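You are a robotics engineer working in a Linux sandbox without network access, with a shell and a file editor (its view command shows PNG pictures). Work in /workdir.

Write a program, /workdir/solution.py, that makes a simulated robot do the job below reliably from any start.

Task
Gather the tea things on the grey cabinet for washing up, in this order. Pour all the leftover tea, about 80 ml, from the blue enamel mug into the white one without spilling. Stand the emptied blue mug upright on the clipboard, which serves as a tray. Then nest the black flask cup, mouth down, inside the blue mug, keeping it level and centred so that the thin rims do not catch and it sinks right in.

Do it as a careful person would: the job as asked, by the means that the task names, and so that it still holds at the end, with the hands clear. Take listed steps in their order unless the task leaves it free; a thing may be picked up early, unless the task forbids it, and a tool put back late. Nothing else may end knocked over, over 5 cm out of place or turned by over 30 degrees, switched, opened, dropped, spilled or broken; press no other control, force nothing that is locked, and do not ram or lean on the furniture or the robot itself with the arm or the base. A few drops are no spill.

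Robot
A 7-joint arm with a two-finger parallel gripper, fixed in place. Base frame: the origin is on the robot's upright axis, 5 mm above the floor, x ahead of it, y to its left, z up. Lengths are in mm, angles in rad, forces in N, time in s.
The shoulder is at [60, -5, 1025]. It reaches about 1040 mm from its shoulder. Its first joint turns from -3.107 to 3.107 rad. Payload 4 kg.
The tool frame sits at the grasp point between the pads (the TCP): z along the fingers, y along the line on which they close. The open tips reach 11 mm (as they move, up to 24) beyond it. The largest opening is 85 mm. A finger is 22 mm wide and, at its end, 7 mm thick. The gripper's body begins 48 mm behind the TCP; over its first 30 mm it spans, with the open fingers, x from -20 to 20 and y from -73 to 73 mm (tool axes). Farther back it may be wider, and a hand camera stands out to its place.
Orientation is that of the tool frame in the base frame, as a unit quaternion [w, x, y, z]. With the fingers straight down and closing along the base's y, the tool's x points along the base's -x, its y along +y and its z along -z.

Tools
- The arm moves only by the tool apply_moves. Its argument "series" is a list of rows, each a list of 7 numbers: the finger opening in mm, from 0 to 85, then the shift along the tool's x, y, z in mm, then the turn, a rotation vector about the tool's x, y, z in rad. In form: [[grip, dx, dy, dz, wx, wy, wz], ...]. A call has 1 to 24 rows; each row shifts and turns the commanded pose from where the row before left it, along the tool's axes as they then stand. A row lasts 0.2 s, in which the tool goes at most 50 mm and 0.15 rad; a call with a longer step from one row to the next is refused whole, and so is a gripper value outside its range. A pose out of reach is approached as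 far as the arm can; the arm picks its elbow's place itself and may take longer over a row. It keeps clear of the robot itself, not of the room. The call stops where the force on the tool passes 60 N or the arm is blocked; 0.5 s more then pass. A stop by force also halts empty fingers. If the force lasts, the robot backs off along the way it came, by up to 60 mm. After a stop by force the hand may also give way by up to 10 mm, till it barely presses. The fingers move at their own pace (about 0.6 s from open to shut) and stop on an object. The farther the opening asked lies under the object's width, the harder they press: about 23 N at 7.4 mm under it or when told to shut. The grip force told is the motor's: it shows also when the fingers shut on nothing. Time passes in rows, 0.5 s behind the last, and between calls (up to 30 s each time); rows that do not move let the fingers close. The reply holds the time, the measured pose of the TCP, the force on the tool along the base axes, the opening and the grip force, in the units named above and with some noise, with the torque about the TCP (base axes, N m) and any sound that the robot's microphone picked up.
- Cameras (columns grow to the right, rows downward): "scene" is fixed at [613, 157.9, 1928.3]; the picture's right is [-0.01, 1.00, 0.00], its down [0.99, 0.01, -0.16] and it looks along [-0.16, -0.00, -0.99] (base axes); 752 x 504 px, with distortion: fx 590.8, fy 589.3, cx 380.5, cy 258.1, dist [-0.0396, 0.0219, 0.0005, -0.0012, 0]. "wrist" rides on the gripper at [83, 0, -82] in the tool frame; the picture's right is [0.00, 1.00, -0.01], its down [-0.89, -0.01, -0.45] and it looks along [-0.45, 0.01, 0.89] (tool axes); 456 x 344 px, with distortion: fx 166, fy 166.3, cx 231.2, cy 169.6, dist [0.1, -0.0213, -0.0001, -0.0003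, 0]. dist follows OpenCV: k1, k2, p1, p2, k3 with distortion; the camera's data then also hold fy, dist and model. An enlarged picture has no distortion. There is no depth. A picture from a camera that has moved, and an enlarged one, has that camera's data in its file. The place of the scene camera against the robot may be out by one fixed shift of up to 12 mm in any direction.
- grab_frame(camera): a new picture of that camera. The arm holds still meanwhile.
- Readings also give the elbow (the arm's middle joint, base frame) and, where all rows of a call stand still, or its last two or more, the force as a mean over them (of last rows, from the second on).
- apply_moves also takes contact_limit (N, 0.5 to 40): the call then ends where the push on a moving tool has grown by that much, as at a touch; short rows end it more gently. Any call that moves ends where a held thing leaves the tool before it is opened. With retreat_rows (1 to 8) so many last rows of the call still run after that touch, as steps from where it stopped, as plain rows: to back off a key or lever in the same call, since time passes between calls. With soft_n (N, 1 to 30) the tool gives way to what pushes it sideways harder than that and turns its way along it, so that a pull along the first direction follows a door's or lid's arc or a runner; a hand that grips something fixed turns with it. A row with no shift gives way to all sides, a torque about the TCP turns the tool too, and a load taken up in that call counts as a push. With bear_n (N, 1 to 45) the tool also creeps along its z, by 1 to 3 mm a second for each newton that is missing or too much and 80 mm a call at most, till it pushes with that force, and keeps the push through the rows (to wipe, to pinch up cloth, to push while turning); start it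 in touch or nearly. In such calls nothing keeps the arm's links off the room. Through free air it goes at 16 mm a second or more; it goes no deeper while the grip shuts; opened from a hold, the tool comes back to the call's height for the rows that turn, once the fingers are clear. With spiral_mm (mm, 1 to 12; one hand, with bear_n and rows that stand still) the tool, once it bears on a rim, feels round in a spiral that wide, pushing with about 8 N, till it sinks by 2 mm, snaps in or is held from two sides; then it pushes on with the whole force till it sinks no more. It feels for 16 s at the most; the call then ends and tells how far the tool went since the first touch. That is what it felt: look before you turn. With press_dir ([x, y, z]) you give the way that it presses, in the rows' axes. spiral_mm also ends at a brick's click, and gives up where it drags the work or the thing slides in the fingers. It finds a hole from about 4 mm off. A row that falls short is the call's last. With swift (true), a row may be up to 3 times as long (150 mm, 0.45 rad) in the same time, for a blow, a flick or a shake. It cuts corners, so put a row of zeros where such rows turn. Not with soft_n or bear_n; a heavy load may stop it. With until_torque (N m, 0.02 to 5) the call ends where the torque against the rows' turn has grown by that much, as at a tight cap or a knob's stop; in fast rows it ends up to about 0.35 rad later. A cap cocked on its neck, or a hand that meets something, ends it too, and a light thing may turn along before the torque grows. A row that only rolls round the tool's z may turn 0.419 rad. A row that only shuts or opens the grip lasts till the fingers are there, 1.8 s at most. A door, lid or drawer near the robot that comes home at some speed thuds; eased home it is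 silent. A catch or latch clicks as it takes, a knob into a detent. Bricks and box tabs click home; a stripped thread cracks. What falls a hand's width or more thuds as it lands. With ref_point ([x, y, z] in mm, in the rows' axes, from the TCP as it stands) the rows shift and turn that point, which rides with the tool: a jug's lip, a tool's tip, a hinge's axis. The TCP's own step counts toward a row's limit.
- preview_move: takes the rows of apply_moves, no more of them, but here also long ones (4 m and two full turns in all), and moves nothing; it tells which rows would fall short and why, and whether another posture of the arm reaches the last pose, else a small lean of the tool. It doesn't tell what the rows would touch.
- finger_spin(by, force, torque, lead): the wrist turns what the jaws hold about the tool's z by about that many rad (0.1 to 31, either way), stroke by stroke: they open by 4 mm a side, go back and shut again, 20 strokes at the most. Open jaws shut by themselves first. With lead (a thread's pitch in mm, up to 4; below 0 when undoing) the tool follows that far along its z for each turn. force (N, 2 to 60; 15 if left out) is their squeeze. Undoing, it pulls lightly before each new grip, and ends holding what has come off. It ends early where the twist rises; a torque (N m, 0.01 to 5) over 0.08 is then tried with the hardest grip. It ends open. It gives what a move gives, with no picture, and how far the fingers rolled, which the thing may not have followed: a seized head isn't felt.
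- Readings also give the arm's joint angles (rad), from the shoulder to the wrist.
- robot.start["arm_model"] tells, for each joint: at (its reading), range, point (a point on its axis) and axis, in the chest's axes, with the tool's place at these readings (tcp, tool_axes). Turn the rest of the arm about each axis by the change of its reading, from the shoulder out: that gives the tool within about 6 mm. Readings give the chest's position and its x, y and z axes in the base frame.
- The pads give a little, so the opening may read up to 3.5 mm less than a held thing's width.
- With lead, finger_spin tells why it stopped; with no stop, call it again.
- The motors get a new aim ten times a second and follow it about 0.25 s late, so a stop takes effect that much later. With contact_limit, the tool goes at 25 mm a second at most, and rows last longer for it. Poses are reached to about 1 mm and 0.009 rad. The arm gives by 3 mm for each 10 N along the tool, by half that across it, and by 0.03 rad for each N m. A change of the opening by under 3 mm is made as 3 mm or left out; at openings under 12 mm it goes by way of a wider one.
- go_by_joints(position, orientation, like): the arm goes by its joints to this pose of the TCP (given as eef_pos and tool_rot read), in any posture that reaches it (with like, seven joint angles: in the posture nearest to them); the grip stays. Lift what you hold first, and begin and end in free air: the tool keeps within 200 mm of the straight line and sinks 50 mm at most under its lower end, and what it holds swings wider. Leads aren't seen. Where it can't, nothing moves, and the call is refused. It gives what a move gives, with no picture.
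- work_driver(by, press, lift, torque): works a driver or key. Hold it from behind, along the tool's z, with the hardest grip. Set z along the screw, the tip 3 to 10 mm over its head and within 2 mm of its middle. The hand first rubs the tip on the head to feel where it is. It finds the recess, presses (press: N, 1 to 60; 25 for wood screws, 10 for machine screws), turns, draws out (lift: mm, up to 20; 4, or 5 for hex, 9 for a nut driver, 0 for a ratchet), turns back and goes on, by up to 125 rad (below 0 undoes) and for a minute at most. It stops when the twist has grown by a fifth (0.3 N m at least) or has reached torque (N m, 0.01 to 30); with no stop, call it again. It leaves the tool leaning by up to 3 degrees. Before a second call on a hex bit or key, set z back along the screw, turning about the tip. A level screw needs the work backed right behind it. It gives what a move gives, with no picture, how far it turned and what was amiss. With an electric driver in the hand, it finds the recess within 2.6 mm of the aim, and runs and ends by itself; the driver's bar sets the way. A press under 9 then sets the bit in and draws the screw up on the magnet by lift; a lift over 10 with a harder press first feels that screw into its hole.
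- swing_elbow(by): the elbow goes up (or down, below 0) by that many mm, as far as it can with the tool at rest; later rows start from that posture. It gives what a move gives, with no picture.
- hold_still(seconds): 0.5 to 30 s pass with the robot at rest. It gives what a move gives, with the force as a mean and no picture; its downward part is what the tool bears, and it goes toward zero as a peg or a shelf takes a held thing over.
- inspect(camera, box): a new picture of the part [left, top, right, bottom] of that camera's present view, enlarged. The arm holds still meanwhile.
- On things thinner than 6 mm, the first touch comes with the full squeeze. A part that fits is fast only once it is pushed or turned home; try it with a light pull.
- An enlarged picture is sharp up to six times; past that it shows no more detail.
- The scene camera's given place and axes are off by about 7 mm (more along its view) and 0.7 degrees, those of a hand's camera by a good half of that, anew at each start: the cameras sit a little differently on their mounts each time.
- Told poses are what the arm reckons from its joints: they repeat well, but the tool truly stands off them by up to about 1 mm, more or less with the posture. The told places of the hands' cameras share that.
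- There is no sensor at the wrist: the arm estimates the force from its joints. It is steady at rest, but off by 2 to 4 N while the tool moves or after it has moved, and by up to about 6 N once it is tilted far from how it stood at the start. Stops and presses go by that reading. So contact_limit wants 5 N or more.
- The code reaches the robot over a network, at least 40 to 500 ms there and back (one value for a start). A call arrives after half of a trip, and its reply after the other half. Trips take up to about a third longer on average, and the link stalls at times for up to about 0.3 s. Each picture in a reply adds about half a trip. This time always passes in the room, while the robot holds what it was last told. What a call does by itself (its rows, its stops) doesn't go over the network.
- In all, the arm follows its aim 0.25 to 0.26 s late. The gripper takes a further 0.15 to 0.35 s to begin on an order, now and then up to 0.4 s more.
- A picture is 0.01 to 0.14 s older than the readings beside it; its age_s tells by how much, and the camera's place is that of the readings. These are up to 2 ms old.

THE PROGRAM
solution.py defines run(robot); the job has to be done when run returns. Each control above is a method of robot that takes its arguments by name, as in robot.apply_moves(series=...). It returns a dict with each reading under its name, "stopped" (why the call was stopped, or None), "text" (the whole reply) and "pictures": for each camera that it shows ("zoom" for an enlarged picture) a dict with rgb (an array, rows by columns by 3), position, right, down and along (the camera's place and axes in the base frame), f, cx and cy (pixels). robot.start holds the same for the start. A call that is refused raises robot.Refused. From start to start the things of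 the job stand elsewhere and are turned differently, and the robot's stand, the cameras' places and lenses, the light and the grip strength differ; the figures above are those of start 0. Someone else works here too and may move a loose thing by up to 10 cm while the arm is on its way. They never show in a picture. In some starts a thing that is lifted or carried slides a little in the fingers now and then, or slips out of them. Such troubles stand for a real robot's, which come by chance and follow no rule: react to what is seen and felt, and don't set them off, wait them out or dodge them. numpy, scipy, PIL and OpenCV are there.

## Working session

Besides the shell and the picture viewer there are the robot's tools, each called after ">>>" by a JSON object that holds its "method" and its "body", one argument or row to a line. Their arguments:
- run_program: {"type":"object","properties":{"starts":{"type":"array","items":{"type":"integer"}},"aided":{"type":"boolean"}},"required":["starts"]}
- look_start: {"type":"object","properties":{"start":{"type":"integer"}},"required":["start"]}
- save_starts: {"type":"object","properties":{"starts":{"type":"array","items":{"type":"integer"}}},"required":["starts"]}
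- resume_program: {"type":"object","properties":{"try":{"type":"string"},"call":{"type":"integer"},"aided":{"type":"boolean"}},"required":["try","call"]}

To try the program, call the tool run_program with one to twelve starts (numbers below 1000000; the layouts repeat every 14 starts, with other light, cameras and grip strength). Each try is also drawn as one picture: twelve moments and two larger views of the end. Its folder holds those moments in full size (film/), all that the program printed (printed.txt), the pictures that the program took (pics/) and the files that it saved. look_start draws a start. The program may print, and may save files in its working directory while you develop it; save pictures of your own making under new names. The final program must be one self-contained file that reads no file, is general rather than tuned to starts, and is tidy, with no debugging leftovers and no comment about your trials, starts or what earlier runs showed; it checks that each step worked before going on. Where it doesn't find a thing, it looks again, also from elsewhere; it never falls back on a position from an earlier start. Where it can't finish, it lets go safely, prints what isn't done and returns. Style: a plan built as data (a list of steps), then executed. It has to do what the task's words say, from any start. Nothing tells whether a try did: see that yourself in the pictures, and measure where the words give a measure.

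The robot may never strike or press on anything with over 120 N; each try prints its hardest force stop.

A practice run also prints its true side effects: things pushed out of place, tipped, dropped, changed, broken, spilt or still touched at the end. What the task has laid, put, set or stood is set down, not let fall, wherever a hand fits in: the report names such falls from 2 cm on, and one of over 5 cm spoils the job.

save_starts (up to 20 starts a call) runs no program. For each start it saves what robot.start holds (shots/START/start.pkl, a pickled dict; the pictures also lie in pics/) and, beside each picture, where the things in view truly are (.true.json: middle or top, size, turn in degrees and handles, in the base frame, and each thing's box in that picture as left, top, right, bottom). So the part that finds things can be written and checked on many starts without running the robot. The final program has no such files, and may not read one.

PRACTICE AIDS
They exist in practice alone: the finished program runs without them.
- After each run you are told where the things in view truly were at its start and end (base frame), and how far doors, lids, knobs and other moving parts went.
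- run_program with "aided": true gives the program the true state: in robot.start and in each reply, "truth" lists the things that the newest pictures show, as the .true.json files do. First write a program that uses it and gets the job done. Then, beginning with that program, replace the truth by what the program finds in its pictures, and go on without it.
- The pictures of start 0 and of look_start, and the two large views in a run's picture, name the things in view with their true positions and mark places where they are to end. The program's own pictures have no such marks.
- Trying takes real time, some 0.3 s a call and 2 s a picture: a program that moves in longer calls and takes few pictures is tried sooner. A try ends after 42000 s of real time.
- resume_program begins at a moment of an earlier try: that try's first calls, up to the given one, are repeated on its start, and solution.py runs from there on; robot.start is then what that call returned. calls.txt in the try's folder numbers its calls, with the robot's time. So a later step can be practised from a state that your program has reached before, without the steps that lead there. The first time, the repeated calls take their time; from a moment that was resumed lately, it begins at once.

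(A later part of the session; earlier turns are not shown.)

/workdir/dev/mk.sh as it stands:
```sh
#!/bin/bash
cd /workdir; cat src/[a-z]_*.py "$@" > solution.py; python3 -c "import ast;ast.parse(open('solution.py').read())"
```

```bash
cd /workdir && cat src/b_vision.py src/c_arm.py
```

```text
# ---------------------------------------------------------------- pictures

class View:
    """A picture with its camera.

    `error` is the shift and turn of the camera on its mount. `blinds` are point sets whose hulls
    stand in the way; the picture holds NaN there.
    """

    def __init__(self, picture, error, blinds=()):
        self.rgb = picture["rgb"].astype(np.float32)
        self.size = np.array(self.rgb.shape[1::-1])
        self.told = shift(picture["position"])
        self.told[:3, :3] = np.column_stack([picture[k] for k in ("right", "down", "along")])
        self.focal = np.array([picture["f"], picture.get("fy", picture["f"])])
        self.centre = np.array([picture["cx"], picture["cy"]])
        self.distortion = picture.get("dist", np.zeros(5))
        self.correct(error)
        for points in blinds:
            pixels = self.project(np.linspace(points, points[:, None], 12))
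            pixels = pixels[pixels[..., 0] > UNSEEN].astype(np.int32)
            if len(pixels):
                cv2.fillConvexPoly(self.rgb, cv2.convexHull(pixels), (np.nan,) * 3)
        self.tone = np.log(cv2.GaussianBlur(self.rgb, (5, 5), 0.8) + 25)
        self.light = self.tone.mean(-1)
        self.blue = self.tone[..., 2] - self.tone[..., 0]

    def correct(self, error):
        self.pose = self.told @ shift(error[:3]) @ turn(error[3:])
        self.eye = place(self.pose)

    def project(self, points):
        x, y, z = np.moveaxis((points - self.eye) @ self.pose[:3, :3], -1, 0)
        x, y = x / np.maximum(z, 1), y / np.maximum(z, 1)
        k1, k2, p1, p2, k3 = self.distortion
        r2 = x * x + y * y
        gain = 1 + r2 * (k1 + r2 * (k2 + r2 * k3))
        bent = np.stack([x * gain + 2 * p1 * x * y + p2 * (r2 + 2 * x * x),
                         y * gain + 2 * p2 * x * y + p1 * (r2 + 2 * y * y)], -1)
        return np.where(((z > 1) & (r2 < 4))[..., None], bent * self.focal + self.centre, UNSEEN)

    def sees(self, points):
        pixels = self.project(points)
        return np.all((pixels >= 1) & (pixels <= self.size - 2), -1)

    def scale(self, points):
        """Pixels per mm at these points."""
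        return self.focal[0] / np.median(norm(points - self.eye, axis=-1))

    def at(self, image, points, outside=np.nan):
        return sample(image, self.project(points), outside)


def sample(image, pixels, outside=np.nan):
    count = pixels.size // 2
    table = np.resize(pixels.astype(np.float32), (count // 1024 + 1, 1024, 2))
    values = cv2.remap(image, table, None, cv2.INTER_LINEAR, borderValue=(outside,) * 4)
    return values.reshape(-1, *image.shape[2:])[:count].reshape(pixels.shape[:-1] + image.shape[2:])


def slopes(image):
    return [np.nan_to_num(cv2.Sobel(image, cv2.CV_32F, *order, scale=1 / 8))
            for order in ((1, 0), (0, 1))]


def edge_field(tone, faint):
    """Edge normals as doubled angles; their length is near 1 wherever an edge is clear."""
    gx, gy = slopes(tone)
    xx, yy, xy = (gx * gx).mean(-1), (gy * gy).mean(-1), (gx * gy).mean(-1)
    return np.dstack([xx - yy, 2 * xy]) / (xx + yy + faint ** 2)[..., None]


def rise_field(light, faint):
    """Edge normals toward the lighter side; their length is near 1 wherever an edge is clear."""
    rise = np.dstack(slopes(light))
    return rise / np.sqrt((rise ** 2).sum(-1, keepdims=True) + faint ** 2)


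# ---------------------------------------------------------------- round things in pictures

RIM = (RIM_RADIUS + 1.3) * heading(around(90)) - 1.5 * UP  # the dark bead round a mug's mouth
THROAT = (RIM_RADIUS - 2.5) * heading(around(90)) - 4.3 * UP  # the white enamel just inside it


def ring_outline(eye, height, radius, bead, count):
    """Points and outward normals where rays from the eye graze a ring with a round section."""
    radial = heading(around(count))
    core = radial * radius + UP * height
    normals = unit(np.cross(np.cross(UP, radial), eye[..., None, :] - core))
    return core + bead * normals, normals


def rim_outline(eye, count):
    """A mug's rim in its frame: the edge from dark to white, then the outer edge and the throat."""
    edge, normals = ring_outline(eye, -1.5, RIM_RADIUS + 1, -1, count)
    rings = [(edge, -normals), ring_outline(eye, -1.5, RIM_RADIUS + 1, 1.6, count // 2),
             ring_outline(eye, -4.3, RIM_RADIUS - 2.5, 0, count // 2)]
    return [np.concatenate(parts, -2) for parts in zip(*rings)]


def cup_top_outline(eye, count):
    """The outline of the cup's closed end, in the cup's frame."""
    return ring_outline(eye, -CUP_FILLET, CUP_SHOULDER, CUP_FILLET, count)


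def cup_outline(eye, count):
    """The silhouette of the cup standing mouth down, in the cup's frame."""
    top, top_normals = cup_top_outline(eye, count)
    foot, foot_normals = ring_outline(eye, -CUP_HEIGHT, CUP_RADIUS, 0, count)
    taper = (CUP_RADIUS - CUP_SHOULDER - CUP_FILLET) / (CUP_HEIGHT - CUP_FILLET)
    toward = np.arctan2(eye[..., 1:2], eye[..., :1])
    grazing = (CUP_RADIUS - taper * (eye[..., 2] + CUP_HEIGHT)) / (apart(eye, 0) + 1e-6)
    half = np.arccos(np.clip(grazing, -1, 1))[..., None]
    near = (np.abs(wrap(around(count) - toward)) < half)[..., None]
    heights = np.tile(np.linspace(4, CUP_HEIGHT - CUP_FILLET - 4, count // 8), 2)[:, None]
    side_normals = heading(toward + half * np.repeat([-1, 1], count // 8))
    sides = side_normals * (CUP_RADIUS - taper * heights) + UP * (heights - CUP_HEIGHT)
    return (np.concatenate([np.where(near, foot, top), sides], -2),
            np.concatenate([np.where(near, foot_normals, top_normals), side_normals], -2))


def drawn(view, outline, pose, count):
    """An outline at a pose (or at many): pixels, normals, and which of these point to the light."""
    eye = np.einsum("...i,...ij->...j", view.eye - place(pose), pose[..., :3, :3])
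    points, normals = outline(eye, count)
    along = unit(np.cross(eye[..., None, :] - points, normals))
    pixels = view.project(carried(pose, points))
    tangents = unit(view.project(carried(pose, points + 0.2 * along)) - pixels)
    signed = np.arange(pixels.shape[-2]) < (count if outline is rim_outline else 0)
    return pixels, tangents[..., ::-1] * [-1, 1], signed[:, None]


def match(view, outline, poses, step):
    """How well the outline meets edges at each of many poses that lie `step` apart."""
    pixels, normals, signed = drawn(view, outline, poses, 32)
    scale = view.scale(place(poses))
    signed = signed & (scale > 1)  # from afar the edges of a rim run together
    field = np.dstack([rise_field(view.light, 0.08), edge_field(view.tone, 0.012)])
    found = sample(cv2.GaussianBlur(field, (0, 0), max(0.3, 0.35 * step * scale)), pixels, 0)
    nx, ny = np.moveaxis(normals, -1, 0)
    doubled = np.stack([nx * nx - ny * ny, 2 * nx * ny], -1)
    return np.where(signed, 2 * found[..., :2] * normals, found[..., 2:] * doubled).mean((-1, -2))


def likely_places(view, outline, places, step, count):
    """The few of many places at which an upright thing's outline meets edges best."""
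    score = np.concatenate([match(view, outline, shift(part), step)
                            for part in np.array_split(places, len(places) // 10000 + 1)])
    best = []
    for _ in range(count):
        best.append(places[score.argmax()])
        score[apart(places, best[-1]) < 45] = -1
    return best


def edges_near(view, pixels, normals, span, signed):
    """The clearest edge near each pixel along its normal, and how clear it is (0 to 1)."""
    steps = np.arange(-np.ceil(span) - 1, np.ceil(span) + 1.1, 0.5)
    colours = sample(view.rgb, pixels[:, None] + steps[:, None] * normals[:, None])
    colours = cv2.GaussianBlur(colours, (9, 1), 1.5)
    slope = np.gradient(colours, 0.5, axis=1)
    slope = np.nan_to_num(np.where(signed, slope.mean(-1), np.abs(slope).mean(-1)))
    before, here, after = slope[:, :-2], slope[:, 1:-1], slope[:, 2:]
    faint = (colours.mean(-1)[:, 1:-1] + 25) * np.where(signed, 0.07, 0.022)
    peaks = here > np.maximum(np.maximum(before, after), 0)
    clear = np.where(peaks, here / (np.abs(here) + faint), 0)
    offsets = steps[1:-1] + (after - before) / np.maximum(2 * here - before - after, 1e-3) / 4
    best = np.arange(len(pixels)), np.argmax(clear * (2 - (steps[1:-1] / steps[-1]) ** 2), 1)
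    return pixels + (offsets * peaks)[best][:, None] * normals, clear[best]


def fit(view, outline, pose, spread):
    """The pose nearby at which the outline lies on edges, and the share of it in view that does.

    `spread` tells how far the given pose may be off, along and about its own axes.
    """
    def moved(change):
        return pose @ shift((change * spread)[:3]) @ turn((change * spread)[3:])

    def misses(change):
        return ((drawn(view, outline, moved(change), 96)[0] - edges) * normals).sum(-1)

    def costs(change):
        miss = 4 * misses(change) / span
        return np.r_[clear * np.sign(miss) * np.sqrt(np.log1p(miss ** 2)), change]

    change = np.zeros(6)
    for span in np.maximum(np.array([2.5, 2, 1.5, 1, 0.8]) * view.scale(place(pose)), 1.5):
        pixels, normals, signed = drawn(view, outline, moved(change), 96)
        edges, clear = edges_near(view, pixels, normals, span, signed)
        change = least_squares(costs, change, max_nfev=12).x
    shown = np.isfinite(sample(view.light, pixels))
    met = shown & (np.abs(misses(change)) < 0.55 * span) & (clear > 0.35)
    return moved(change), met.mean() / max(shown.mean(), 0.55)


def measure(view, outline, pose, reach, rise, tilts=(0, 0)):
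    """Fit a thing that may be off a pose by `reach` sideways, `rise` in height and `tilts`."""
    step = max(1.0, reach / 14)
    storey = step * norm(view.eye - place(pose)) / 50  # changes the outline by a step
    heights = np.arange(-int(rise / storey), int(rise / storey) + 1) * storey
    poses = pose @ shift([grid(h * UP, reach, step).reshape(-1, 3) for h in heights])
    score = match(view, outline, poses, step)
    starts = poses[np.arange(len(poses)), score.argmax(1)][np.argsort(-score.max(1))]
    if step > 1:
        return measure(view, outline, starts[0], min(14, 3 * step), rise, tilts)
    spread = np.array([3, 3, min(rise, storey), *tilts, 0])
    return max((fit(view, outline, start, spread) for start in starts[:3]), key=lambda f: f[1])


def find_handle(view, name, pose):
    """The azimuth at which a strap of a mug's colour stands out most beside it, and by how much."""
    image = view.blue if name == "blue mug" else view.light
    azimuths = around(180)
    radial = heading(azimuths)[:, None]
    strap = place(pose) + radial * HANDLE[1:5, :1] + UP * HANDLE[1:5, 1:]
    across = [view.at(image, strap + k * np.cross(UP, radial)) for k in (-13, -3, 0, 3, 13)]
    ridge = np.nan_to_num(np.mean(across[1:4], 0) - np.fmax(across[0], across[4])).mean(-1)
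    return azimuths[ridge.argmax()], ridge.max()


def which_mug(view, pose):
    """The name of a mug: the white one has a blue rim, the blue one a black rim."""
    rim, throat = (np.nanmedian(view.at(view.blue, carried(pose, ring))) for ring in (RIM, THROAT))
    blue_rim = rim - (throat + np.nanmedian(view.blue)) / 2
    blue_handle = find_handle(view, "blue mug", pose)[1]
    return "white mug" if blue_rim > 0.075 + 0.12 * blue_handle else "blue mug"


def which_cup(view, pose):
    """The cup's name, or None if its outline has met the blue flask or a mug."""
    blue = view.at(view.blue, carried(pose, grid(-10 * UP, 36, 4).reshape(-1, 3))) > 0.25
    rim = shift((MUG_HEIGHT - CUP_HEIGHT) * UP) @ pose
    is_cup = blue.mean() < 0.12 and measure(view, rim_outline, rim, 25, 5)[1] < SURE
    return "cup" if is_cup else None


# ---------------------------------------------------------------- other things in pictures

def holds_tea(view, mug):
    """Whether the floor of an upright mug, as far as it shows, is browner than its white throat."""
    eye = carried(inv(mug), view.eye[None])
    floor = grid((MUG_FLOOR + 8 - MUG_HEIGHT) * UP, RIM_RADIUS, 2).reshape(-1, 3)
    mouth = floor + (eye - floor) * floor[:, 2:] / (floor - eye)[:, 2:]
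    floor = floor[np.maximum(apart(floor, 0), apart(mouth, 0)) < RIM_RADIUS - 4]
    red = view.tone[..., 0] - view.tone[..., 1]
    floor, throat = (view.at(red, carried(mug, points)) for points in (floor, THROAT))
    return np.sum(floor > np.nanmedian(throat) + 0.15) > 0.2 * np.isfinite(floor).sum()


def flask_score(views, places):
    """How much wide pictures speak for the tall blue flask standing at each of the places."""
    score = np.zeros(len(places))
    for view in views:
        blue = np.clip((view.blue - np.nanmedian(view.blue) - 0.4) / 0.1, -1, 1)
        toward = unit((view.eye - places) * [1, 1, 0])
        aside = np.cross(UP, toward)
        for angle in (-55 * DEG, 0, 55 * DEG):
            outward = np.cos(angle) * toward + np.sin(angle) * aside
            score -= np.nan_to_num(1 + view.at(blue, places + (FLASK_RADIUS + 6) * outward))
            for height in range(20, 200, 25):
                score += np.nan_to_num(view.at(blue, places + FLASK_RADIUS * outward + height * UP))
    return score


def find_rectangle(views, centre, reach, sizes, bright, holding=()):
    """The level rectangle whose sides best meet edges, and the share of them that does."""
    step = 3
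    places = grid(centre, reach, step)
    field = sum(rise_field(tone.mean(-1), 0.12) if bright else edge_field(tone, 0.02)
                for tone in (view.at(view.tone, places) for view in views))
    field /= np.maximum(norm(field, axis=-1, keepdims=True), 1)
    middle, ticks = len(places) // 2, places[0, :, 0] - centre[0]
    best, best_score = None, -np.inf
    for degrees in np.arange(0, 180, 1.0):
        matrix = cv2.getRotationMatrix2D((middle, middle), degrees, 1)
        turned = cv2.warpAffine(field, matrix, field.shape[:2])
        frame = shift(centre) @ yaw(degrees * DEG)
        if bright:
            across, along = np.moveaxis(turned @ frame[:2, :2].astype(np.float32), -1, 0)
        else:
            across = turned @ heading(2 * degrees * DEG)[:2].astype(np.float32)
            across, along = np.maximum(across, 0) ** 3, np.maximum(-across, 0) ** 3
        for size in sizes:
            w, h = np.round(size / step / 2).astype(int)
            a, b = cv2.blur(across, (1, 2 * h + 1)), cv2.blur(along, (2 * w + 1, 1))
            far = np.roll(a, -w, 1) + np.roll(b, -h, 0)
            score = (np.roll(a, w, 1) + np.roll(b, h, 0) + (-far if bright else far)) / 4
            allowed = np.abs(ticks)[:, None] < reach - size / 2
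            for point in holding:
                allowed &= np.abs(ticks[:, None] - (point - centre) @ frame[:3, :2]) < size / 2 - 25
            score *= np.outer(allowed[:, 1], allowed[:, 0])
            if score.max() > best_score:
                row, column = np.unravel_index(score.argmax(), score.shape)
                best = Rectangle(frame @ shift([ticks[column], ticks[row], 0]), size)
                best_score = score.max()
< truncated lines 297-306 >
....array([-1.9, -0.1, 0.15, -2.9, 0.1, -3.0])
JOINT_HIGH = np.array([1.5, 1.5, 2.5, 2.9, 2.03, 3.0])
JOINT_EASE = np.array([0.2, 0.3, 0.2, 0.3, 0.1, 0.25])
CLEARANCE = 25.0  # a gap that counts as ample

# Shapes of a way, simplest first: its lift over the higher end, its bend aside, its extra turn.
DETOURS = [(lift, bend, twirl) for twirl in (0, 0.8, -0.8) for lift in (None, 0, 40, 85, 140)
           for bend in (0, 50, -50, 100, -100, 160, -160, 240, -240)]


def hand_balls(opening):
    """Balls (x, y, z, radius) in the tool frame round the fingers, hand, cameras and wrist."""
    half = opening / 2
    finger = [[0, half + 4, 8, 13], [0, half + 8, -15, 15], [0, half + 18, -38, 18],
              [0, half / 3 + 42, -68, 22], [55, 24, -165, 32]]
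    middle = [[0, 0, -90, 42], [0, 0, -140, 44], [0, 0, -195, 48], [0, 0, -250, 50],
              [0, 0, -310, 65], [88, 0, -94, 26], [58, 0, -105, 20]]
    return np.vstack([finger, np.multiply(finger, [1, -1, 1, 1]), middle])


def hand_hulls(opening):
    """Point sets in the tool frame whose hulls cover the hand as its own camera sees it."""
    half, tip = opening / 2, np.interp(opening, [0, 40, 69, 85], [25, 23, 17, 12])
    pad = [(half, tip), (half + 9, tip), (half + 12, tip - 45), (half, tip - 45)]
    link = [(half + 3, tip - 42), (half + 30, tip - 46), (half / 3 + 72, -85), (10, -85)]
    palm = [(0, -75), (40, -75), (0, -95), (40, -95)]
    return [np.array([[x, side * y, z] for y, z in part for x in (-thick, 0, thick)])
            for part, thick in ((pad, 12), (link, 14), (palm, 30)) for side in (-1, 1)]


def between(start, end, swing=None):
    """Poses along the straight way, turning about the upright by `swing`."""
    if swing is None:
        swing = wrap(bearing(end) - bearing(start))
    rest = rotation(inv(yaw(swing) @ start) @ end)
    way = place(end) - place(start)
    count = int(max(norm(way) / 15, (abs(swing) + norm(rest)) / 0.07)) + 1
    part = np.arange(1, count + 1) / count
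    poses = yaw(part * swing) @ start @ turn(part[:, None] * rest)
    poses[:, :3, 3] = place(start) + part[:, None] * way
    return poses


class Arm:
    """Moves and pictures in the base frame, and a model of the arm's posture."""

    def __init__(self, robot):
        self.robot, self.grip = robot, OPEN
        self.note(robot.start)
        model = robot.start["arm_model"]
        points = np.array(model["point"] + [model["tcp"]])
        self.links = norm(np.diff(points[[1, 3, 5, 7]], axis=0), axis=1)
        self.shoulder = np.add(robot.start["chest position"], [*points[0, :2], points[1, 2]])
        self.errors = {"scene": np.zeros(6), "wrist": np.zeros(6)}
        self.lenses = {name: View(robot.start["pictures"][name], self.errors[name])
                       for name in self.errors}
        self.mount = inv(self.pose) @ self.lenses["wrist"].told

    def note(self, reply):
        self.pose = shift(reply["eef_pos"])
        self.pose[:3, :3] = Rotation.from_quat(np.roll(reply["tool_rot"], -1)).as_matrix()
        self.width, self.squeeze = reply["width"], reply["gripper_force"]
        self.angles, self.elbow = reply["joint angles"], reply["elbow"]
        self.stopped = reply["stopped"]

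    def posture(self, poses):
        """Joints 1, 2 and 4 to 7 with joint 3 at zero, and the places of elbow and wrist."""
        upper, fore, hand = self.links
        wrist = place(poses) - hand * poses[..., :3, 2]
        x, y, z = np.moveaxis(wrist - self.shoulder, -1, 0)
        stretch = (x * x + y * y + z * z - upper ** 2 - fore ** 2) / (2 * upper * fore)
        q1, q4 = np.arctan2(y, x), np.arccos(np.clip(stretch, -1, 1))
        q2 = (np.arctan2(np.hypot(x, y), z)
              - np.arctan2(fore * np.sin(q4), upper + fore * np.cos(q4)))
        rest = pitch(-q2 - q4) @ yaw(-q1) @ poses
        q5 = -np.arctan2(rest[..., 1, 2], rest[..., 0, 2])
        q7 = np.arctan2(rest[..., 2, 1], rest[..., 2, 0])
        elbow = self.shoulder + upper * (yaw(q1) @ pitch(q2))[..., :3, 2]
        return np.stack([q1, q2, q4, q5, tilt(rest), q7], -1), elbow, wrist

    def follow(self, poses, speed=200.0, rate=0.7, touch=None):
        """Go through the poses; with `touch` (N), stop at a contact and tell if there was one."""
        keys = np.concatenate([self.pose[None], np.reshape(poses, (-1, 4, 4))])
        steps = inv(keys[:-1]) @ keys[1:]
        turns = rotation(steps)
        times = np.cumsum(np.r_[0, 1e-6 + np.maximum(norm(place(steps), axis=1) / speed,
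                                                     norm(turns, axis=1) / rate)])
        ticks = np.linspace(0, times[-1], int(times[-1] / 0.2) + 2)
        along = np.interp(ticks, times, np.arange(len(keys)))
        index = np.minimum(along.astype(int), len(steps) - 1)
        part = (along - index)[:, None]
        aims = keys[index] @ shift(part * place(steps)[index]) @ turn(part * turns[index])
        moves = inv(aims[:-1]) @ aims[1:]
        rows = np.column_stack([np.full(len(moves), self.grip), place(moves), rotation(moves)])
        options = {"contact_limit": touch} if touch else {}
        for series in np.array_split(rows, -(-len(rows) // 24)):
            self.note(self.robot.apply_moves(series=series.tolist(), **options))
            if self.stopped:
                if touch and "force" in self.stopped:
                    return True
                raise Trouble(f"the arm {self.stopped}")
        miss = inv(self.pose) @ keys[-1]
        if norm(place(miss)) > 10 or norm(rotation(miss)) > 0.06:
            raise Trouble("the arm fell short of its aim")
        return False

    def rise(self, height, **pace):
        return self.follow(shift(UP * height) @ self.pose, **pace)

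    def fingers(self, opening):
        self.grip = opening
        self.note(self.robot.apply_moves(series=[[opening, 0, 0, 0, 0, 0, 0]]))

    def wait(self, seconds):
        self.note(self.robot.hold_still(seconds=seconds))

    def take_posture(self, pose):
        """Go to a pose in free air in the posture that the model assumes."""
        self.note(self.robot.go_by_joints(
            position=place(pose).tolist(),
            orientation=np.roll(Rotation.from_matrix(pose[:3, :3]).as_quat(), 1).tolist(),
            like=np.insert(self.posture(pose)[0], 2, 0).tolist()))

    def lift_elbow(self):
        """Undo the sinking of the elbow that comes with turning the tool."""
        sunk = self.posture(self.pose)[1][2] - self.elbow[2]
        if sunk > 15:
            self.note(self.robot.swing_elbow(by=float(sunk)))

    def blinds(self, camera, load):
        """The hulls of the hand and its load, which hide a part of the hand camera's view."""
        hulls = hand_hulls(self.width) + ([carried(load.pose, load.points)] if load else [])
        return [carried(self.pose, points) for points in hulls] if camera == "wrist" else []

    def look(self, camera, load=None):
        picture = self.robot.grab_frame(camera=camera)["pictures"][camera]
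        return View(picture, self.errors[camera], self.blinds(camera, load))

    def zoom(self, camera, point, radius, load=None):
        """An enlarged picture of the ball round a point, or None if that is out of view."""
        lens = self.lenses[camera]
        if camera == "wrist":
            lens.told = self.pose @ self.mount
        lens.correct(self.errors[camera])
        if not lens.sees(point):
            return None
        across = np.linalg.svd((point - lens.eye)[None])[2][1:]
        pixels = lens.project(point + radius * heading(around(12))[:, :2] @ across)
        pixels = pixels[pixels[:, 0] > UNSEEN]
        half = lens.size / 2 * np.clip(np.max(np.ptp(pixels, axis=0) / lens.size), 1 / 6, 0.95)
        middle = np.clip((pixels.min(0) + pixels.max(0)) / 2, half, lens.size - half)
        box = np.round(np.r_[middle - half, middle + half]).astype(int).tolist()
        picture = self.robot.inspect(camera=camera, box=box)["pictures"]["zoom"]
        return View(picture, self.errors[camera], self.blinds(camera, load))


# ---------------------------------------------------------------- finding ways

def mug_points(handle):
    """Points on a mug whose handle points to that azimuth."""
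    heights = np.linspace(0, -MUG_HEIGHT, 9)
    radii = np.where(heights < 0, RIM_RADIUS + 1, MUG_RADIUS)
    wall = radii[:, None, None] * heading(around(16)) + heights[:, None, None] * UP
    return np.vstack([wall.reshape(-1, 3), HANDLE[:, :1] * heading(handle) + HANDLE[:, 1:] * UP])


def cup_points():
    ring = CUP_RADIUS * heading(around(16))
    return np.vstack([ring, ring - UP * CUP_HEIGHT])


@dataclass
class Load:
    """A held thing: its pose in the tool frame, with x toward the hand camera."""
    name: str
    pose: np.ndarray
    handle: float = 0.0  # the azimuth of a mug's handle in that pose

    def __post_init__(self):
        self.points = cup_points() if self.name == "cup" else mug_points(self.handle)
        self.gripped = self.pose

    def slide(self):
        """How far it has slid out of the grip."""
        return place(inv(self.pose) - inv(self.gripped))[2]

    def tool(self, poses):
        """The tool poses that bring the thing to these poses."""
        return poses @ inv(self.pose)


class Workspace:
    """Where the things stand, and ways between them."""

    def __init__(self, arm):
        self.arm = arm
        self.things = {}  # poses by name
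        self.top = CABINET_HEIGHT
        self.cabinet = self.paper = self.load = None

    def posts(self, without):
        """The standing things as upright cylinders: middle of the upper end, radius."""
        for name, pose in self.things.items():
            if name in without:
                continue
            if name.endswith("mug"):
                yield place(pose), MUG_RADIUS
                yield place(pose @ shift([59, 0, -8])), 16.0
            else:
                yield place(pose), CUP_RADIUS if name == "cup" else FLASK_RADIUS + 12

    def ease(self, poses, opening, load=None, near=()):
        """Per pose: 1 with ample room for joints, hand and load, 0 with none, less if amiss.

        The load and the fingers are meant to come close to the things named in `near`.
        """
        angles, elbow, wrist = self.arm.posture(poses)
        joints = np.min(np.minimum(angles - JOINT_LOW, JOINT_HIGH - angles) / JOINT_EASE, -1)
        balls = hand_balls(opening)
        if load:
            points = carried(load.pose, load.points)
            balls = np.vstack([balls, np.column_stack([points, np.zeros(len(points))])])
        forearm = np.stack([wrist + part * (elbow - wrist) for part in (0.25, 0.5, 0.75)], -2)
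        centres = np.concatenate([carried(poses, balls[:, :3]), forearm], -2)
        radii, behind = np.r_[balls[:, 3], [52] * 3], np.r_[balls[:, 3] > 19, [True] * 3]
        across = self.cabinet.pose[:3, 0]
        across = across * np.sign(across @ place(self.cabinet.pose))
        gaps = self.cabinet.size[0] / 2 + 45 - (centres - place(self.cabinet.pose)) @ across
        held = [load.name] if load else []
        for without, counted in ((held, behind), (held + list(near), ~behind)):
            for top, radius in self.posts(without):
                out, over = apart(centres, top) - radius, centres[..., 2] - top[2]
                gap = np.where((out > 0) & (over > 0), np.hypot(out, over), np.maximum(out, over))
                gaps = np.where(counted, np.minimum(gaps, gap), gaps)
        return np.minimum(1, np.minimum(joints, np.min(gaps - radii, -1) / CLEARANCE))

    def hazard(self, poses, load):
        """0 to 1: how much higher or nearer the cabinet's edge a load gets than at either end."""
        places = place(poses @ load.pose)
        depths, heights = self.cabinet.depth(places), places[:, 2]
        overhang = max(0, min(depths[0], depths[-1], 45) - 10 - depths.min())
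        return min(1, overhang / 40 + (heights.max() - max(heights[0], heights[-1])) / 100)

    def way(self, start, end, opening, load=None):
        """The best of the straight, raised and bent ways between tool poses, and its ease."""
        frame = load.pose if load else DOWN
        first, last = start @ frame, end @ frame
        at_start, at_end = self.ease(np.stack([start, end]), opening, load)
        leeway = max(0, 0.3 - at_start)  # to get out of a tight spot
        short = wrap(bearing(last) - bearing(first))
        swings = short, short - np.copysign(TAU, short)
        aside = np.cross(UP, unit((place(last) - place(first)) * [1, 1, 0]))
        best, best_ease = None, -np.inf
        for (lift, bend, twirl), swing in product(DETOURS, swings):
            a, b = first.copy(), last.copy()
            if lift is not None:
                a[2, 3] = b[2, 3] = max(a[2, 3], b[2, 3]) + lift
            middle = between(a, b, swing)
            bow = np.sin(np.pi * np.arange(1, len(middle) + 1) / len(middle))
            middle = shift(bend * bow[:, None] * aside) @ middle
            middle[:, :3, :3] = (yaw(twirl * bow) @ middle)[:, :3, :3]
            poses = np.concatenate([between(first, a), middle, between(b, last)])
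            poses = poses @ inv(frame)
            if np.abs(np.diff(self.arm.posture(poses)[0], axis=0)).max() > 1:
                continue
            fading = np.clip(1.4 - np.arange(len(poses)) / 5, 0, 1)
            ease = np.min(self.ease(poses, opening, load) + leeway * fading)
            if load and ease > 0:
                ease *= 1 - 0.9 * self.hazard(poses, load)
            if ease > max(0, 0.85 * min(at_start + leeway, at_end)):
                return poses, at_end
            if ease > best_ease + 0.05:
                best, best_ease = poses, ease
        return best, best_ease

    def choose(self, options, near=(), costs=0.0):
        """Of runs of tool poses, the one that is best to reach and do: its index, the way to it."""
        arm = self.arm
        opening = arm.width if self.load else arm.grip
        ease = self.ease(options, opening, self.load, near).min(-1)
        travel = np.abs(arm.posture(options[:, 0])[0] - arm.posture(arm.pose)[0]).sum(-1)
        price = costs + 0.03 * travel
        best, best_worth = None, -np.inf
        for index in np.argsort(price - ease + 9 * (ease <= 0))[:16]:
            if ease[index] <= 0 or ease[index] - price[index] < best_worth + 0.1:
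                continue
            poses, way_ease = self.way(arm.pose, options[index, 0], opening, self.load)
            worth = min(way_ease, ease[index]) - price[index]
            if way_ease > 0 and worth > best_worth:
                best, best_worth = (index, poses), worth
        if best is None:
            raise Trouble("there is no clear way within reach")
        return best

    def go(self, options, near=(), costs=0.0, **pace):
        """Go to the beginning of the best run and return its index."""
        index, poses = self.choose(options, near, costs)
        self.arm.follow(poses, **pace)
        self.arm.lift_elbow()
        return index
```

```bash
cd /workdir && cat src/d_pour.py src/e_scout.py; cat dev/logger.py
```

```text
# ---------------------------------------------------------------- grips and the pour

CARRY_HEIGHT = 28.0  # of a carried mug's foot over the cabinet
HOVER = 60.0  # of the tool over a thing that it looks at
PAD_CORNER = shift([-11, 0, 16])  # the pads' lowest point when they hold the cup
CUP_BITE = 26.0  # the pads reach past the cup's rounded shoulder
TILTS = np.arange(0, 116, 5) * DEG

# Courses of a pour: the azimuth of the lip at each of the TILTS, steady or veering to either side.
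COURSES = np.vstack([around(60)[:, None] + veer * TILTS for veer in (0, -0.25, 0.25, -0.5, 0.5)])

# The cup's poses against the rim: beside the mug, over it, and twisting to and fro into it.
BESIDE, OVER = shift([[-80, 0, CUP_HEIGHT + 18], [0, 0, CUP_HEIGHT + 18]])
TWIST_IN = (shift(np.outer(CUP_HEIGHT + np.r_[8, np.linspace(1, -9, 9), -12], UP))
            @ yaw(np.r_[0, np.resize([0.28, -0.28], 9), 0]))


def hover_poses(point, leans, distance=HOVER):
    """Tool poses all round a point that aim at it, each as a run of one pose."""
    return np.concatenate([shift(point) @ yaw(around(24)) @ pitch(-lean * DEG) @ DOWN
                           @ shift(-distance * UP) for lean in leans])[:, None]


def cup_grip(lean):
    """The tool in the cup's frame; the pads cover only its upper part, so that it can go deep."""
    behind = np.interp(lean, [0, 20 * DEG], [11, 7])
    return shift([-behind, 0, -CUP_BITE]) @ pitch(-lean) @ DOWN @ inv(PAD_CORNER)


def wall_grip(side, lean):
    """The tool in the frame of a mug that is to pour toward x.

    The pads pinch the wall a quarter turn from the lip, as deep as the inner finger's link allows.
    The hand leans back, so that it stays high when the mug is tipped past level.
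    """
    depth = np.interp(lean / DEG, [30, 40], [21, 12])
    return shift([0, side * (RIM_RADIUS - 4), -depth]) @ pitch(-lean) @ DOWN


def pour_poses(space, load, courses=COURSES):
    """For each course, the held mug's poses at TILTS, its lip as low over the other as fits."""
    back = np.interp(TILTS / DEG, [0, 20, 45, 60, 115], [75, 52, 19, 15, 12])
    lips = shift(np.outer(back, [-1, 0, 0])) @ pitch(TILTS) @ shift([-RIM_RADIUS, 0, 0])
    poses = shift(place(space.things["white mug"])) @ yaw(courses) @ lips
    points = carried(poses, load.points)
    margin = np.interp(TILTS / DEG, [30, 60], [12, 7])[:, None]
    floor = space.top + CARRY_HEIGHT
    for top, radius in space.posts(without=(load.name, "flask")):
        out = np.maximum(apart(points, top) - radius - margin / 2, 0)
        floor = np.maximum(floor, top[2] + margin - 2.5 * out)
    return shift(np.max(floor - points[..., 2], -1)[..., None] * UP) @ poses


def pour_costs(space, poses):
    """Low, steady pours that begin near the mug's place and over the cabinet cost least."""
    begin = place(poses[:, 0])
    height = poses[..., 2, 3] - poses[..., 2, 3].min(0)
    return (height[:, TILTS > 1].max(-1) / 50 + height[:, 0] / 400
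            + np.abs(wrap(bearing(poses[:, -1]) - bearing(poses[:, 0]))) / 10
            + apart(begin, place(space.things["blue mug"])) / 2000
            + np.clip(35 - space.cabinet.depth(begin), 0, 50) / 100)


def choose_mug_grip(space):
    """The tool poses toward the blue mug for the grip that allows the best pour."""
    mug, trials = space.things["blue mug"], []
    for side, lean in product((-1, 1), np.array([30, 20, 40]) * DEG):
        grip = wall_grip(side, lean)
        tools = pour_poses(space, Load("blue mug", inv(grip), np.pi)) @ grip
        courses = COURSES[space.ease(tools, 10, near=KINDS).min(-1) > 0]
        for handle in side * np.arange(-75, -226, -15) * DEG:
            load = Load("blue mug", inv(grip), handle)
            reach = shift(np.outer([68, 34, 0], UP)) @ mug @ yaw(-handle) @ grip
            lifted = shift(UP * CARRY_HEIGHT) @ reach[-1]
            pick = min(space.ease(reach, AJAR, near=["blue mug"]).min(),
                       space.ease(lifted, AJAR, load) + 0.5)
            if pick <= 0 or not len(courses):
                continue
            poses = pour_poses(space, load, courses)
            ease = np.minimum(pick, space.ease(load.tool(poses), 10, load, ["white mug"]).min(-1))
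            price = (pour_costs(space, poses) + 4 * abs(lean - 30 * DEG)
                     + 0.04 * np.abs(wrap(courses[:, 0] - bearing(mug) + handle)))
            trials += [(ease[i], price[i], reach, lifted, load, load.tool(poses[i, 0]))
                       for i in np.flatnonzero(ease > 0)]
    best, best_worth = None, -np.inf
    for ease, price, reach, lifted, load, begin in sorted(trials, key=lambda t: t[1] - t[0])[:80]:
        if ease - price < best_worth + 0.1:
            break
        way, way_ease = space.way(lifted, begin, 10, load)
        if way_ease > 0:
            worth = min(ease, way_ease + 0.5) - price - space.hazard(way, load) - len(way) / 200
            if worth > best_worth:
                best, best_worth = (reach, load), worth
    if best is None:
        raise Trouble("no grip on the blue mug allows a pour")
    return best


def nest_poses(space):
    """From all sides, the cup's poses on its way into the blue mug."""
    rims = shift(place(space.things["blue mug"])) @ yaw(around(24))
    return rims[:, None] @ [BESIDE, OVER, *TWIST_IN[-3:]]


def choose_cup_grip(space):
    """The tool poses toward the cup for the most upright grip that reaches into the mug too."""
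    leans = np.array([0, 8, 14, 20, 30]) * DEG
    grips = np.stack([cup_grip(lean) for lean in leans])
    slid = nest_poses(space)[:, 1] @ pitch(6 * DEG)  # as the hand would make up for a slide
    costs = leans - [space.ease(slid @ grip, OPEN, near=KINDS).max() for grip in grips]
    tools = np.concatenate(space.things["cup"] @ yaw(around(24)) @ grips[:, None])
    reaches = shift(np.outer([58, 30, 0], UP)) @ tools[:, None]
    index, _ = space.choose(reaches, ["cup"], np.repeat(costs, 24))
    return reaches[index], Load("cup", inv(grips[index // 24]))


# ---------------------------------------------------------------- keeping track of the things

@dataclass
class Kind:
    outline: Callable
    identify: Callable
    height: float
    radius: float  # at which the pads bear on its outside
    opening: float  # of the fingers on their way to and from it
    widths: tuple  # that the fingers may read while they hold it
    roll: float  # by which it may sit askew between the pads
    slide: float  # past which it has to be gripped anew
    choose_grip: Callable


MUG = Kind(rim_outline, which_mug, MUG_HEIGHT, 41.2, AJAR, (3.5, 18), 0.03, 6, choose_mug_grip)
CUP = Kind(cup_outline, which_cup, CUP_HEIGHT, 36.5, OPEN, (55, 78), 0.005, 12, choose_cup_grip)
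KINDS = {"blue mug": MUG, "white mug": MUG, "cup": CUP}
CAMERAS = ("wrist", "scene")
NEARBY = 125.0  # how far someone may have moved a thing
ROUGH, FINE = 40.0, 14.0  # how far off a place may be before and after the cameras are aligned


class Scout:
    """Finds the things with both cameras and keeps the workspace up to date."""

    def __init__(self, space):
        self.arm, self.space = space.arm, space
        self.doubt = ROUGH  # how far a thing may seem to be from where it is noted
        self.hovered = []  # bearings of the hand in its close looks
        self.contrasts = {}  # by which the mugs' handles stood out when they were noted

    def sight(self, name, camera, guess):
        """An enlarged picture of a standing thing near a guess and its pose by that, or None."""
        kind = KINDS[name]
        guess = np.r_[guess[:2], self.space.top + kind.height]
        view = self.arm.zoom(camera, guess - 15 * UP, 66 + self.doubt, self.space.load)
        if view is None:
            return None
        rise = self.doubt if kind is MUG else 6  # the cup's outline tells little of its height
        pose, share = measure(view, kind.outline, shift(guess), self.doubt, rise)
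        return (view, pose) if share > SURE else None

    def spot(self, name, camera, guess):
        """Like `sight`, but makes sure that it is this thing and notes its pose."""
        sighting = self.sight(name, camera, guess)
        if sighting is None:
            return None
        view, pose = sighting
        known = self.space.things.get(name, np.eye(4))
        moved = apart(place(pose), place(known)) > self.doubt
        if moved and KINDS[name].identify(view, pose) != name:
            return None
        if moved or camera == "wrist":
            handle = bearing(known)
            if KINDS[name] is MUG:
                azimuth, contrast = find_handle(view, name, pose)
                if moved or contrast > min(self.contrasts[name], 0.35):
                    handle, self.contrasts[name] = azimuth, contrast
            self.space.things[name] = shift(place(pose)) @ yaw(handle)
        return sighting

    def vacant(self, name, height, step):
        """Places over the cabinet, whose ends are uncertain, where only this thing may stand."""
        space = self.space
        region = Rectangle(space.paper.pose, np.array([1200, 1200]))
        if space.cabinet:
            region = Rectangle(space.cabinet.pose, space.cabinet.size + [0, 400])
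        places = grid(np.r_[place(region.pose)[:2], space.top + height], 600, step)
        places = places[(region.depth(places) > 0) & (np.abs(apart(places, 0) - 650) < 400)]
        for top, _ in space.posts([name, space.load and space.load.name]):
            places = places[apart(places, top) > 50]
        return places

    def find(self, name, cameras=CAMERAS, anywhere=True):
        """Look for a thing from here: at its last place, then near that or anywhere."""
        space, kind = self.space, KINDS[name]

        def guesses():
            if name in space.things:
                yield from ((camera, place(space.things[name])) for camera in cameras)
            places = self.vacant(name, kind.height, 3)
            if not anywhere:
                places = places[apart(places, place(space.things[name])) < NEARBY]
            for camera in cameras:
                view = self.arm.look(camera, space.load)
                for guess in likely_places(view, kind.outline, places, 3, 4 if anywhere else 1):
                    yield camera, guess

        return next(filter(None, (self.spot(name, *guess) for guess in guesses())), None)

    def see(self, name):
        """Measure a thing with the hand camera."""
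        sighting = self.find(name, ["wrist"])
        if sighting is None:
            self.find(name, ["scene"])
            raise Trouble(f"the hand camera does not see the {name} standing")
        return sighting

    def visit(self, name, lean=15, distance=HOVER):
        """Measure a thing from above, with the hand turned unlike in its last looks."""
        options = hover_poses(place(self.space.things[name]), (0, 15, 25, 35), distance)
        turned = np.abs(wrap(bearing(options) - self.hovered[-3:])).min(-1, initial=1.2)
        self.space.go(options, costs=np.abs(np.pi - tilt(options[:, 0]) - lean * DEG) - turned / 3)
        self.hovered.append(bearing(self.arm.pose))
        return self.see(name)

    def find_paper(self, centre, reach, cameras=CAMERAS):
        """Note where the clipboard's sheet lies."""
        views = [self.arm.look(camera, self.space.load) for camera in cameras]
        centre = np.r_[centre[:2], self.space.top + BOARD_THICKNESS]
        sizes = np.outer(np.linspace(0.88, 1.12, 13), PAPER_SIZE)
        paper, share = find_rectangle(views, centre, reach, sizes, bright=True)
        if share < 0.38:
            raise Trouble("the clipboard is not in view")
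        self.space.paper = paper

    def note_flask(self, views, trust=0.0):
        """Note the flask's place; its last one stays unless another scores higher by `trust`."""
        things, feet = self.space.things, self.vacant("flask", 0, 4)
        least = 2.5
        if trust and "flask" in things:
            distances = apart(feet, place(things["flask"]))
            least = trust + flask_score(views, feet[distances < 25]).max(initial=0)
            feet = feet[distances < NEARBY]
        score = flask_score(views, feet)
        if score.max() > least:
            things["flask"] = shift(feet[score.argmax()] + FLASK_HEIGHT * UP)

    def take_stock(self, but=None):
        """Note what has been moved, as far as it shows from here."""
        for name in KINDS:
            if name != but:
                self.find(name, CAMERAS[::-1], anywhere=False)
        if not self.space.load:
            self.note_flask([self.arm.look(camera) for camera in CAMERAS], trust=10)

    def survey(self):
        """Find everything roughly with the scene camera."""
        space, view = self.space, self.arm.look("scene")
        centre = view.eye + view.pose[:3, 2] * (space.top - view.eye[2]) / view.pose[2, 2]

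        def found(name):
            if not self.find(name, ["scene"]):
                raise Trouble(f"the {name} is not in view")
            return place(space.things[name])

        space.things, space.cabinet = {}, None
        self.find_paper(centre, 660, ["scene"])
        mugs = [found("blue mug"), found("white mug")]
        space.top = np.mean(mugs, 0)[2] - MUG_HEIGHT
        sizes = np.outer(np.linspace(0.96, 1.04, 7), CABINET_SIZE)
        space.cabinet, _ = find_rectangle([view], np.r_[centre[:2], space.top], 750, sizes,
                                          bright=False, holding=[place(space.paper.pose), *mugs])
        self.note_flask([view])
        found("cup")

    def calibrate_hand_camera(self):
        """Find how the hand camera sits: the blue mug must stand in one place from all sides."""
        views, poses = zip(*(self.visit("blue mug", lean, distance)
                             for lean, distance in ((0, 100), (35, 60), (0, 60), (25, 170))))
        told = np.stack([view.told for view in views])
        seen = inv(np.stack([view.pose for view in views])) @ np.stack(poses)

        def misses(error):
            places = place(told @ shift(error[:3]) @ turn(error[3:]) @ seen)
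            return (places - places.mean(0)).ravel()

        spread = np.repeat([4, 0.007], 3)
        error = least_squares(lambda e: np.r_[misses(e) / 0.4, e / spread], np.zeros(6)).x
        if np.abs(misses(error)).max() > 1.5:
            raise Trouble("the views of the blue mug do not agree")
        self.arm.errors["wrist"] = error
        self.space.top = place(self.see("blue mug")[1])[2] - MUG_HEIGHT

    def align_scene_camera(self):
        """Shift the scene camera, and all that it has found, to agree with the hand camera."""
        things, cabinet = self.space.things, self.space.cabinet
        sighting = self.sight("blue mug", "scene", place(things["blue mug"]))
        if sighting is None:
            raise Trouble("the scene camera does not see the blue mug")
        view, pose = sighting
        offset = place(things["blue mug"]) - place(pose)
        self.arm.errors["scene"][:3] += offset @ view.told[:3, :3]
        for name in things.keys() - {"blue mug"}:
            things[name] = shift(offset) @ things[name]
        cabinet.pose = shift(offset) @ cabinet.pose
        self.doubt = FINE

    def look_round(self):
        """Measure the white mug and the flask, between which the hand has to pour."""
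        views = [self.arm.look(camera) for camera in CAMERAS]
        self.note_flask(views)
        self.visit("white mug", distance=110)
        self.note_flask(views + [self.arm.look("wrist")])

    def watch_load(self):
        """Measure how the load sits in the hand; returns the picture, or None if it is unclear."""
        arm, load = self.arm, self.space.load
        depth = 28 if load.name == "cup" else 0
        view = arm.zoom("wrist", place(arm.pose @ load.pose @ shift(-depth * UP)), 62)
        tool = view.told @ inv(arm.mount)
        kind, last = KINDS[load.name], tool @ load.pose
        spread = np.array([3, 0.5, 3, kind.roll, 0.1, 0])

        def play(pose):
            y = place(inv(pose) @ tool)[1]
            return y - np.sign(y) * (kind.radius - arm.width / 2)

        def between_pads(pose):
            pose, share = fit(view, kind.outline, pose @ shift([0, play(pose), 0]), spread)
            return pose, share - 0.02 * play(pose) ** 2

        def turned_by(angle):
            pose, _ = measure(view, kind.outline, last @ pitch(angle), 10, 10, spread[3:5])
            pose, share = between_pads(between_pads(pose)[0])
            return pose, share - 0.2 * abs(angle)

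        pose, share = between_pads(last)
        if share < 0.78 or norm(place(pose) - place(last)) > 0.7:
            fits = [between_pads(pose), *map(turned_by, (0, -8 * DEG, 8 * DEG))]
            pose, share = max(fits, key=lambda found: found[1])
        if share <= SURE:
            return None
        load.pose = inv(tool) @ pose
        return view




import pickle, traceback, time as _time
np.set_printoptions(precision=1,suppress=True,linewidth=200)
NOTES=[]
def say(*a): NOTES.append('[%d %.0fs] '%(R.n,R.last['time_s'])+' '.join(str(x) for x in a))
def _axis(t):
    p=np.array(t['centre'])-(14.5*heading(t['yaw']*DEG) if t['name']=='enamel mug' else 0); p[2]=t['foot_top_z'][1]; return p
class Logged:
    def __init__(s,robot):
        s.r=robot; s.start=robot.start; s.Refused=robot.Refused; s.log=[]; s.tag=''; s.last=robot.start; s.n=0; s.T={}
    def truths(s,T):
        mugs=[t for t in T if t['name']=='enamel mug']
        for t in T:
            n={'flask cup':'cup','vacuum flask':'flask'}.get(t['name'],t['name'])
            if n=='enamel mug':
                n=('blue mug','white mug')[mugs.index(t)] if len(mugs)==2 else 'white mug' if 'white mug' in s.T and apart(_axis(t),_axis(s.T['white mug']))<10 and t['tilt']==0 else 'blue mug'
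            o=s.T.get(n); s.T[n]=t; held=J and J.space.load and J.space.load.name==n
            if o and not held and (norm(np.subtract(o['centre'],t['centre']))>2.5 or abs(o['tilt']-t['tilt'])>2): say('TRUTH'+'!'*bool(apart(np.array(o['centre']),np.array(t['centre']))>7 or abs(o['tilt']-t['tilt'])>6),n,o['centre'],o['yaw'],'->',t['centre'],t['yaw'],'tilt',t['tilt'],'tcp',s.last['eef_pos'])
    def __getattr__(s,name):
        f=getattr(s.r,name)
        def call(**kw):
            rep=f(**kw); s.n+=1; q=s.last['joint angles'][2]
            where='/'.join(fr.name for fr in traceback.extract_stack()[:-1] if fr.name not in('wrapped','<genexpr>')).split('attempt/')[-1]
            if 'eef_pos' in rep: s.last=rep
            if rep.get('truth'): s.truths(rep['truth'])
            r=dict(rep); r['pictures']={c:dict(p,rgb=cv2.imencode('.png',p['rgb'])[1]) for c,p in rep.get('pictures',{}).items()}
            sp=J.space
            s.log.append(dict(n=s.n,call=name,kw=kw,tag=where,where=where,rep=r,T=dict(s.T),errors={k:v.copy() for k,v in J.arm.errors.items()},things=dict(sp.things),top=sp.top,
                 cab=sp.cabinet and (sp.cabinet.pose,sp.cabinet.size),paper=sp.paper and (sp.paper.pose,sp.paper.size),load=sp.load and (sp.load.name,sp.load.pose,sp.load.handle),
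                 state={k:s.last.get(k) for k in('time_s','eef_pos','tool_rot','width','gripper_force','wrist_force','joint angles','elbow','stopped')}))
            if name=='swing_elbow': say('elbow by %.0f q3 %.2f -> %.2f'%(kw['by'],q,rep['joint angles'][2]))
            for line in rep['text'].split('\n'):
                if name not in('inspect','grab_frame') and not line.startswith(('time_s','eef_pos','tool_rot','wrist_force','moment','width','gripper_force','joint angles','elbow','joints allow','chest','mean force')): say('  >',where,line[:110].replace('the force on the tool changed by as much as was asked; the commanded pose now lies on the ro','TOUCH'),s.last['eef_pos'],s.last['wrist_force'])
            return rep
        return call
LAST={}
def hook(owner,name,after):
    f=owner[name] if isinstance(owner,dict) else getattr(owner,name)
    def wrapped(*a,**k):
        r=f(*a,**k); after(r,*a,**k); return r
    owner.__setitem__(name,wrapped) if isinstance(owner,dict) else setattr(owner,name,wrapped)
hook(globals(),'measure',lambda r,v,o,p,*a,**k:(LAST.update(m=r),LAST.setdefault('all',[]).append(r[1]),o is cup_top_outline and say('cup top %.2f'%r[1],place(r[0])-place(p))))
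hook(globals(),'fit',lambda r,*a:LAST.setdefault('fits',[]).append(r[1]))
hook(Arm,'zoom',lambda *a,**k:LAST.update(fits=[]))
hook(globals(),'find_handle',lambda r,*a:LAST.setdefault('h',[]).append('(%.0f %.2f)'%(wrap(r[0])/DEG,r[1])))
hook(KINDS['cup'],'identify',lambda r,*a:say('   cup?',r,'rim %.2f'%LAST['all'][-1],LAST.pop('m',0) and ''))
hook(globals(),'holds_tea',lambda r,*a:say('tea',r))
hook(globals(),'flask_score',lambda r,*a:LAST.setdefault('f',[]).append('%.1f'%r.max(initial=-99)))
hook(Scout,'note_flask',lambda r,s,*a,**k:say('flask',*LAST.pop('f'),place(s.space.things.get('flask',np.eye(4))),R.T.get('flask',{}).get('centre')))
hook(globals(),'find_rectangle',lambda r,*a,**k:say('paper' if k['bright'] else 'cabinet','%.2f'%r[1],place(r[0].pose),round(bearing(r[0].pose)/DEG),r[0].size,k['bright'] and R.T.get('clipboard',{}).get('centre')))
hook(Scout,'sight',lambda r,s,n,c,g:say('sight',n,c,*(['%.2f'%LAST['m'][1],'' if r else 'NO',place(LAST['m'][0])]+(['err',place(LAST.pop('m')[0])-_axis(R.T[n])] if n in R.T else [LAST.pop('m') and '']) if 'm' in LAST else ['out of view'])))
hook(Scout,'spot',lambda r,s,n,c,g:LAST.get('h') and NOTES.__setitem__(-1,NOTES[-1]+' h '+' '.join(LAST.pop('h'))+' noted %.0f true %s '%(bearing(s.space.things.get(n,np.eye(4)))/DEG,R.T.get(n,{}).get('yaw'))+('' if r else 'REJECTED')))
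hook(Scout,'calibrate_hand_camera',lambda r,s:say('wrist error',s.arm.errors['wrist']/[1,1,1,DEG,DEG,DEG]))
def _load(r,s):
    l=s.space.load; p=s.arm.pose@l.pose; LAST.pop('m',0)
    say('load %.2f/%d'%(max(LAST['fits']),len(LAST['fits'])),'' if r else 'NO',place(l.pose),'lean %.1f roll %.1f slide %.1f tilt %.1f true %s'%(180-tilt(l.pose)/DEG,l.pose[1,2]/DEG,l.slide(),tilt(p)/DEG,R.T.get(l.name,{}).get('tilt')),'w',s.arm.width,R.last['gripper_force'],'q3',s.arm.angles[2])
hook(Scout,'watch_load',_load)
hook(Job,'__init__',lambda r,s,robot:globals().update(J=s))
_print=print
def print(*a): _print(*a); say('PRINT',*a)
_run=run; J=None
def run(robot):
    global R
    R=Logged(robot); R.truths(robot.start.get('truth') or []); t=_time.process_time()
    try: _run(R)
    except Exception: print(traceback.format_exc())
    _print('cpu %.0f'%(_time.process_time()-t),*[n for n in NOTES if 'TRUTH!' in n],sep='\n')
    open('notes.txt','w').write('\n'.join(NOTES)+'\n')
    pickle.dump(dict(start=dict(robot.start),log=R.log),open('log.pkl','wb'))
```

```bash
cd /workdir && dev/mk.sh && wc -l solution.py && awk 'length>100' solution.py; python3 -m pyflakes solution.py 2>&1 | head; grep -n "truth\|open(" solution.py; cp solution.py tmp/final_A.py; md5sum solution.py
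```

```text
1373 solution.py
python3.13: No module named pyflakes
b6b360cd53a0d819b291ba2c87262c3f  solution.py
```

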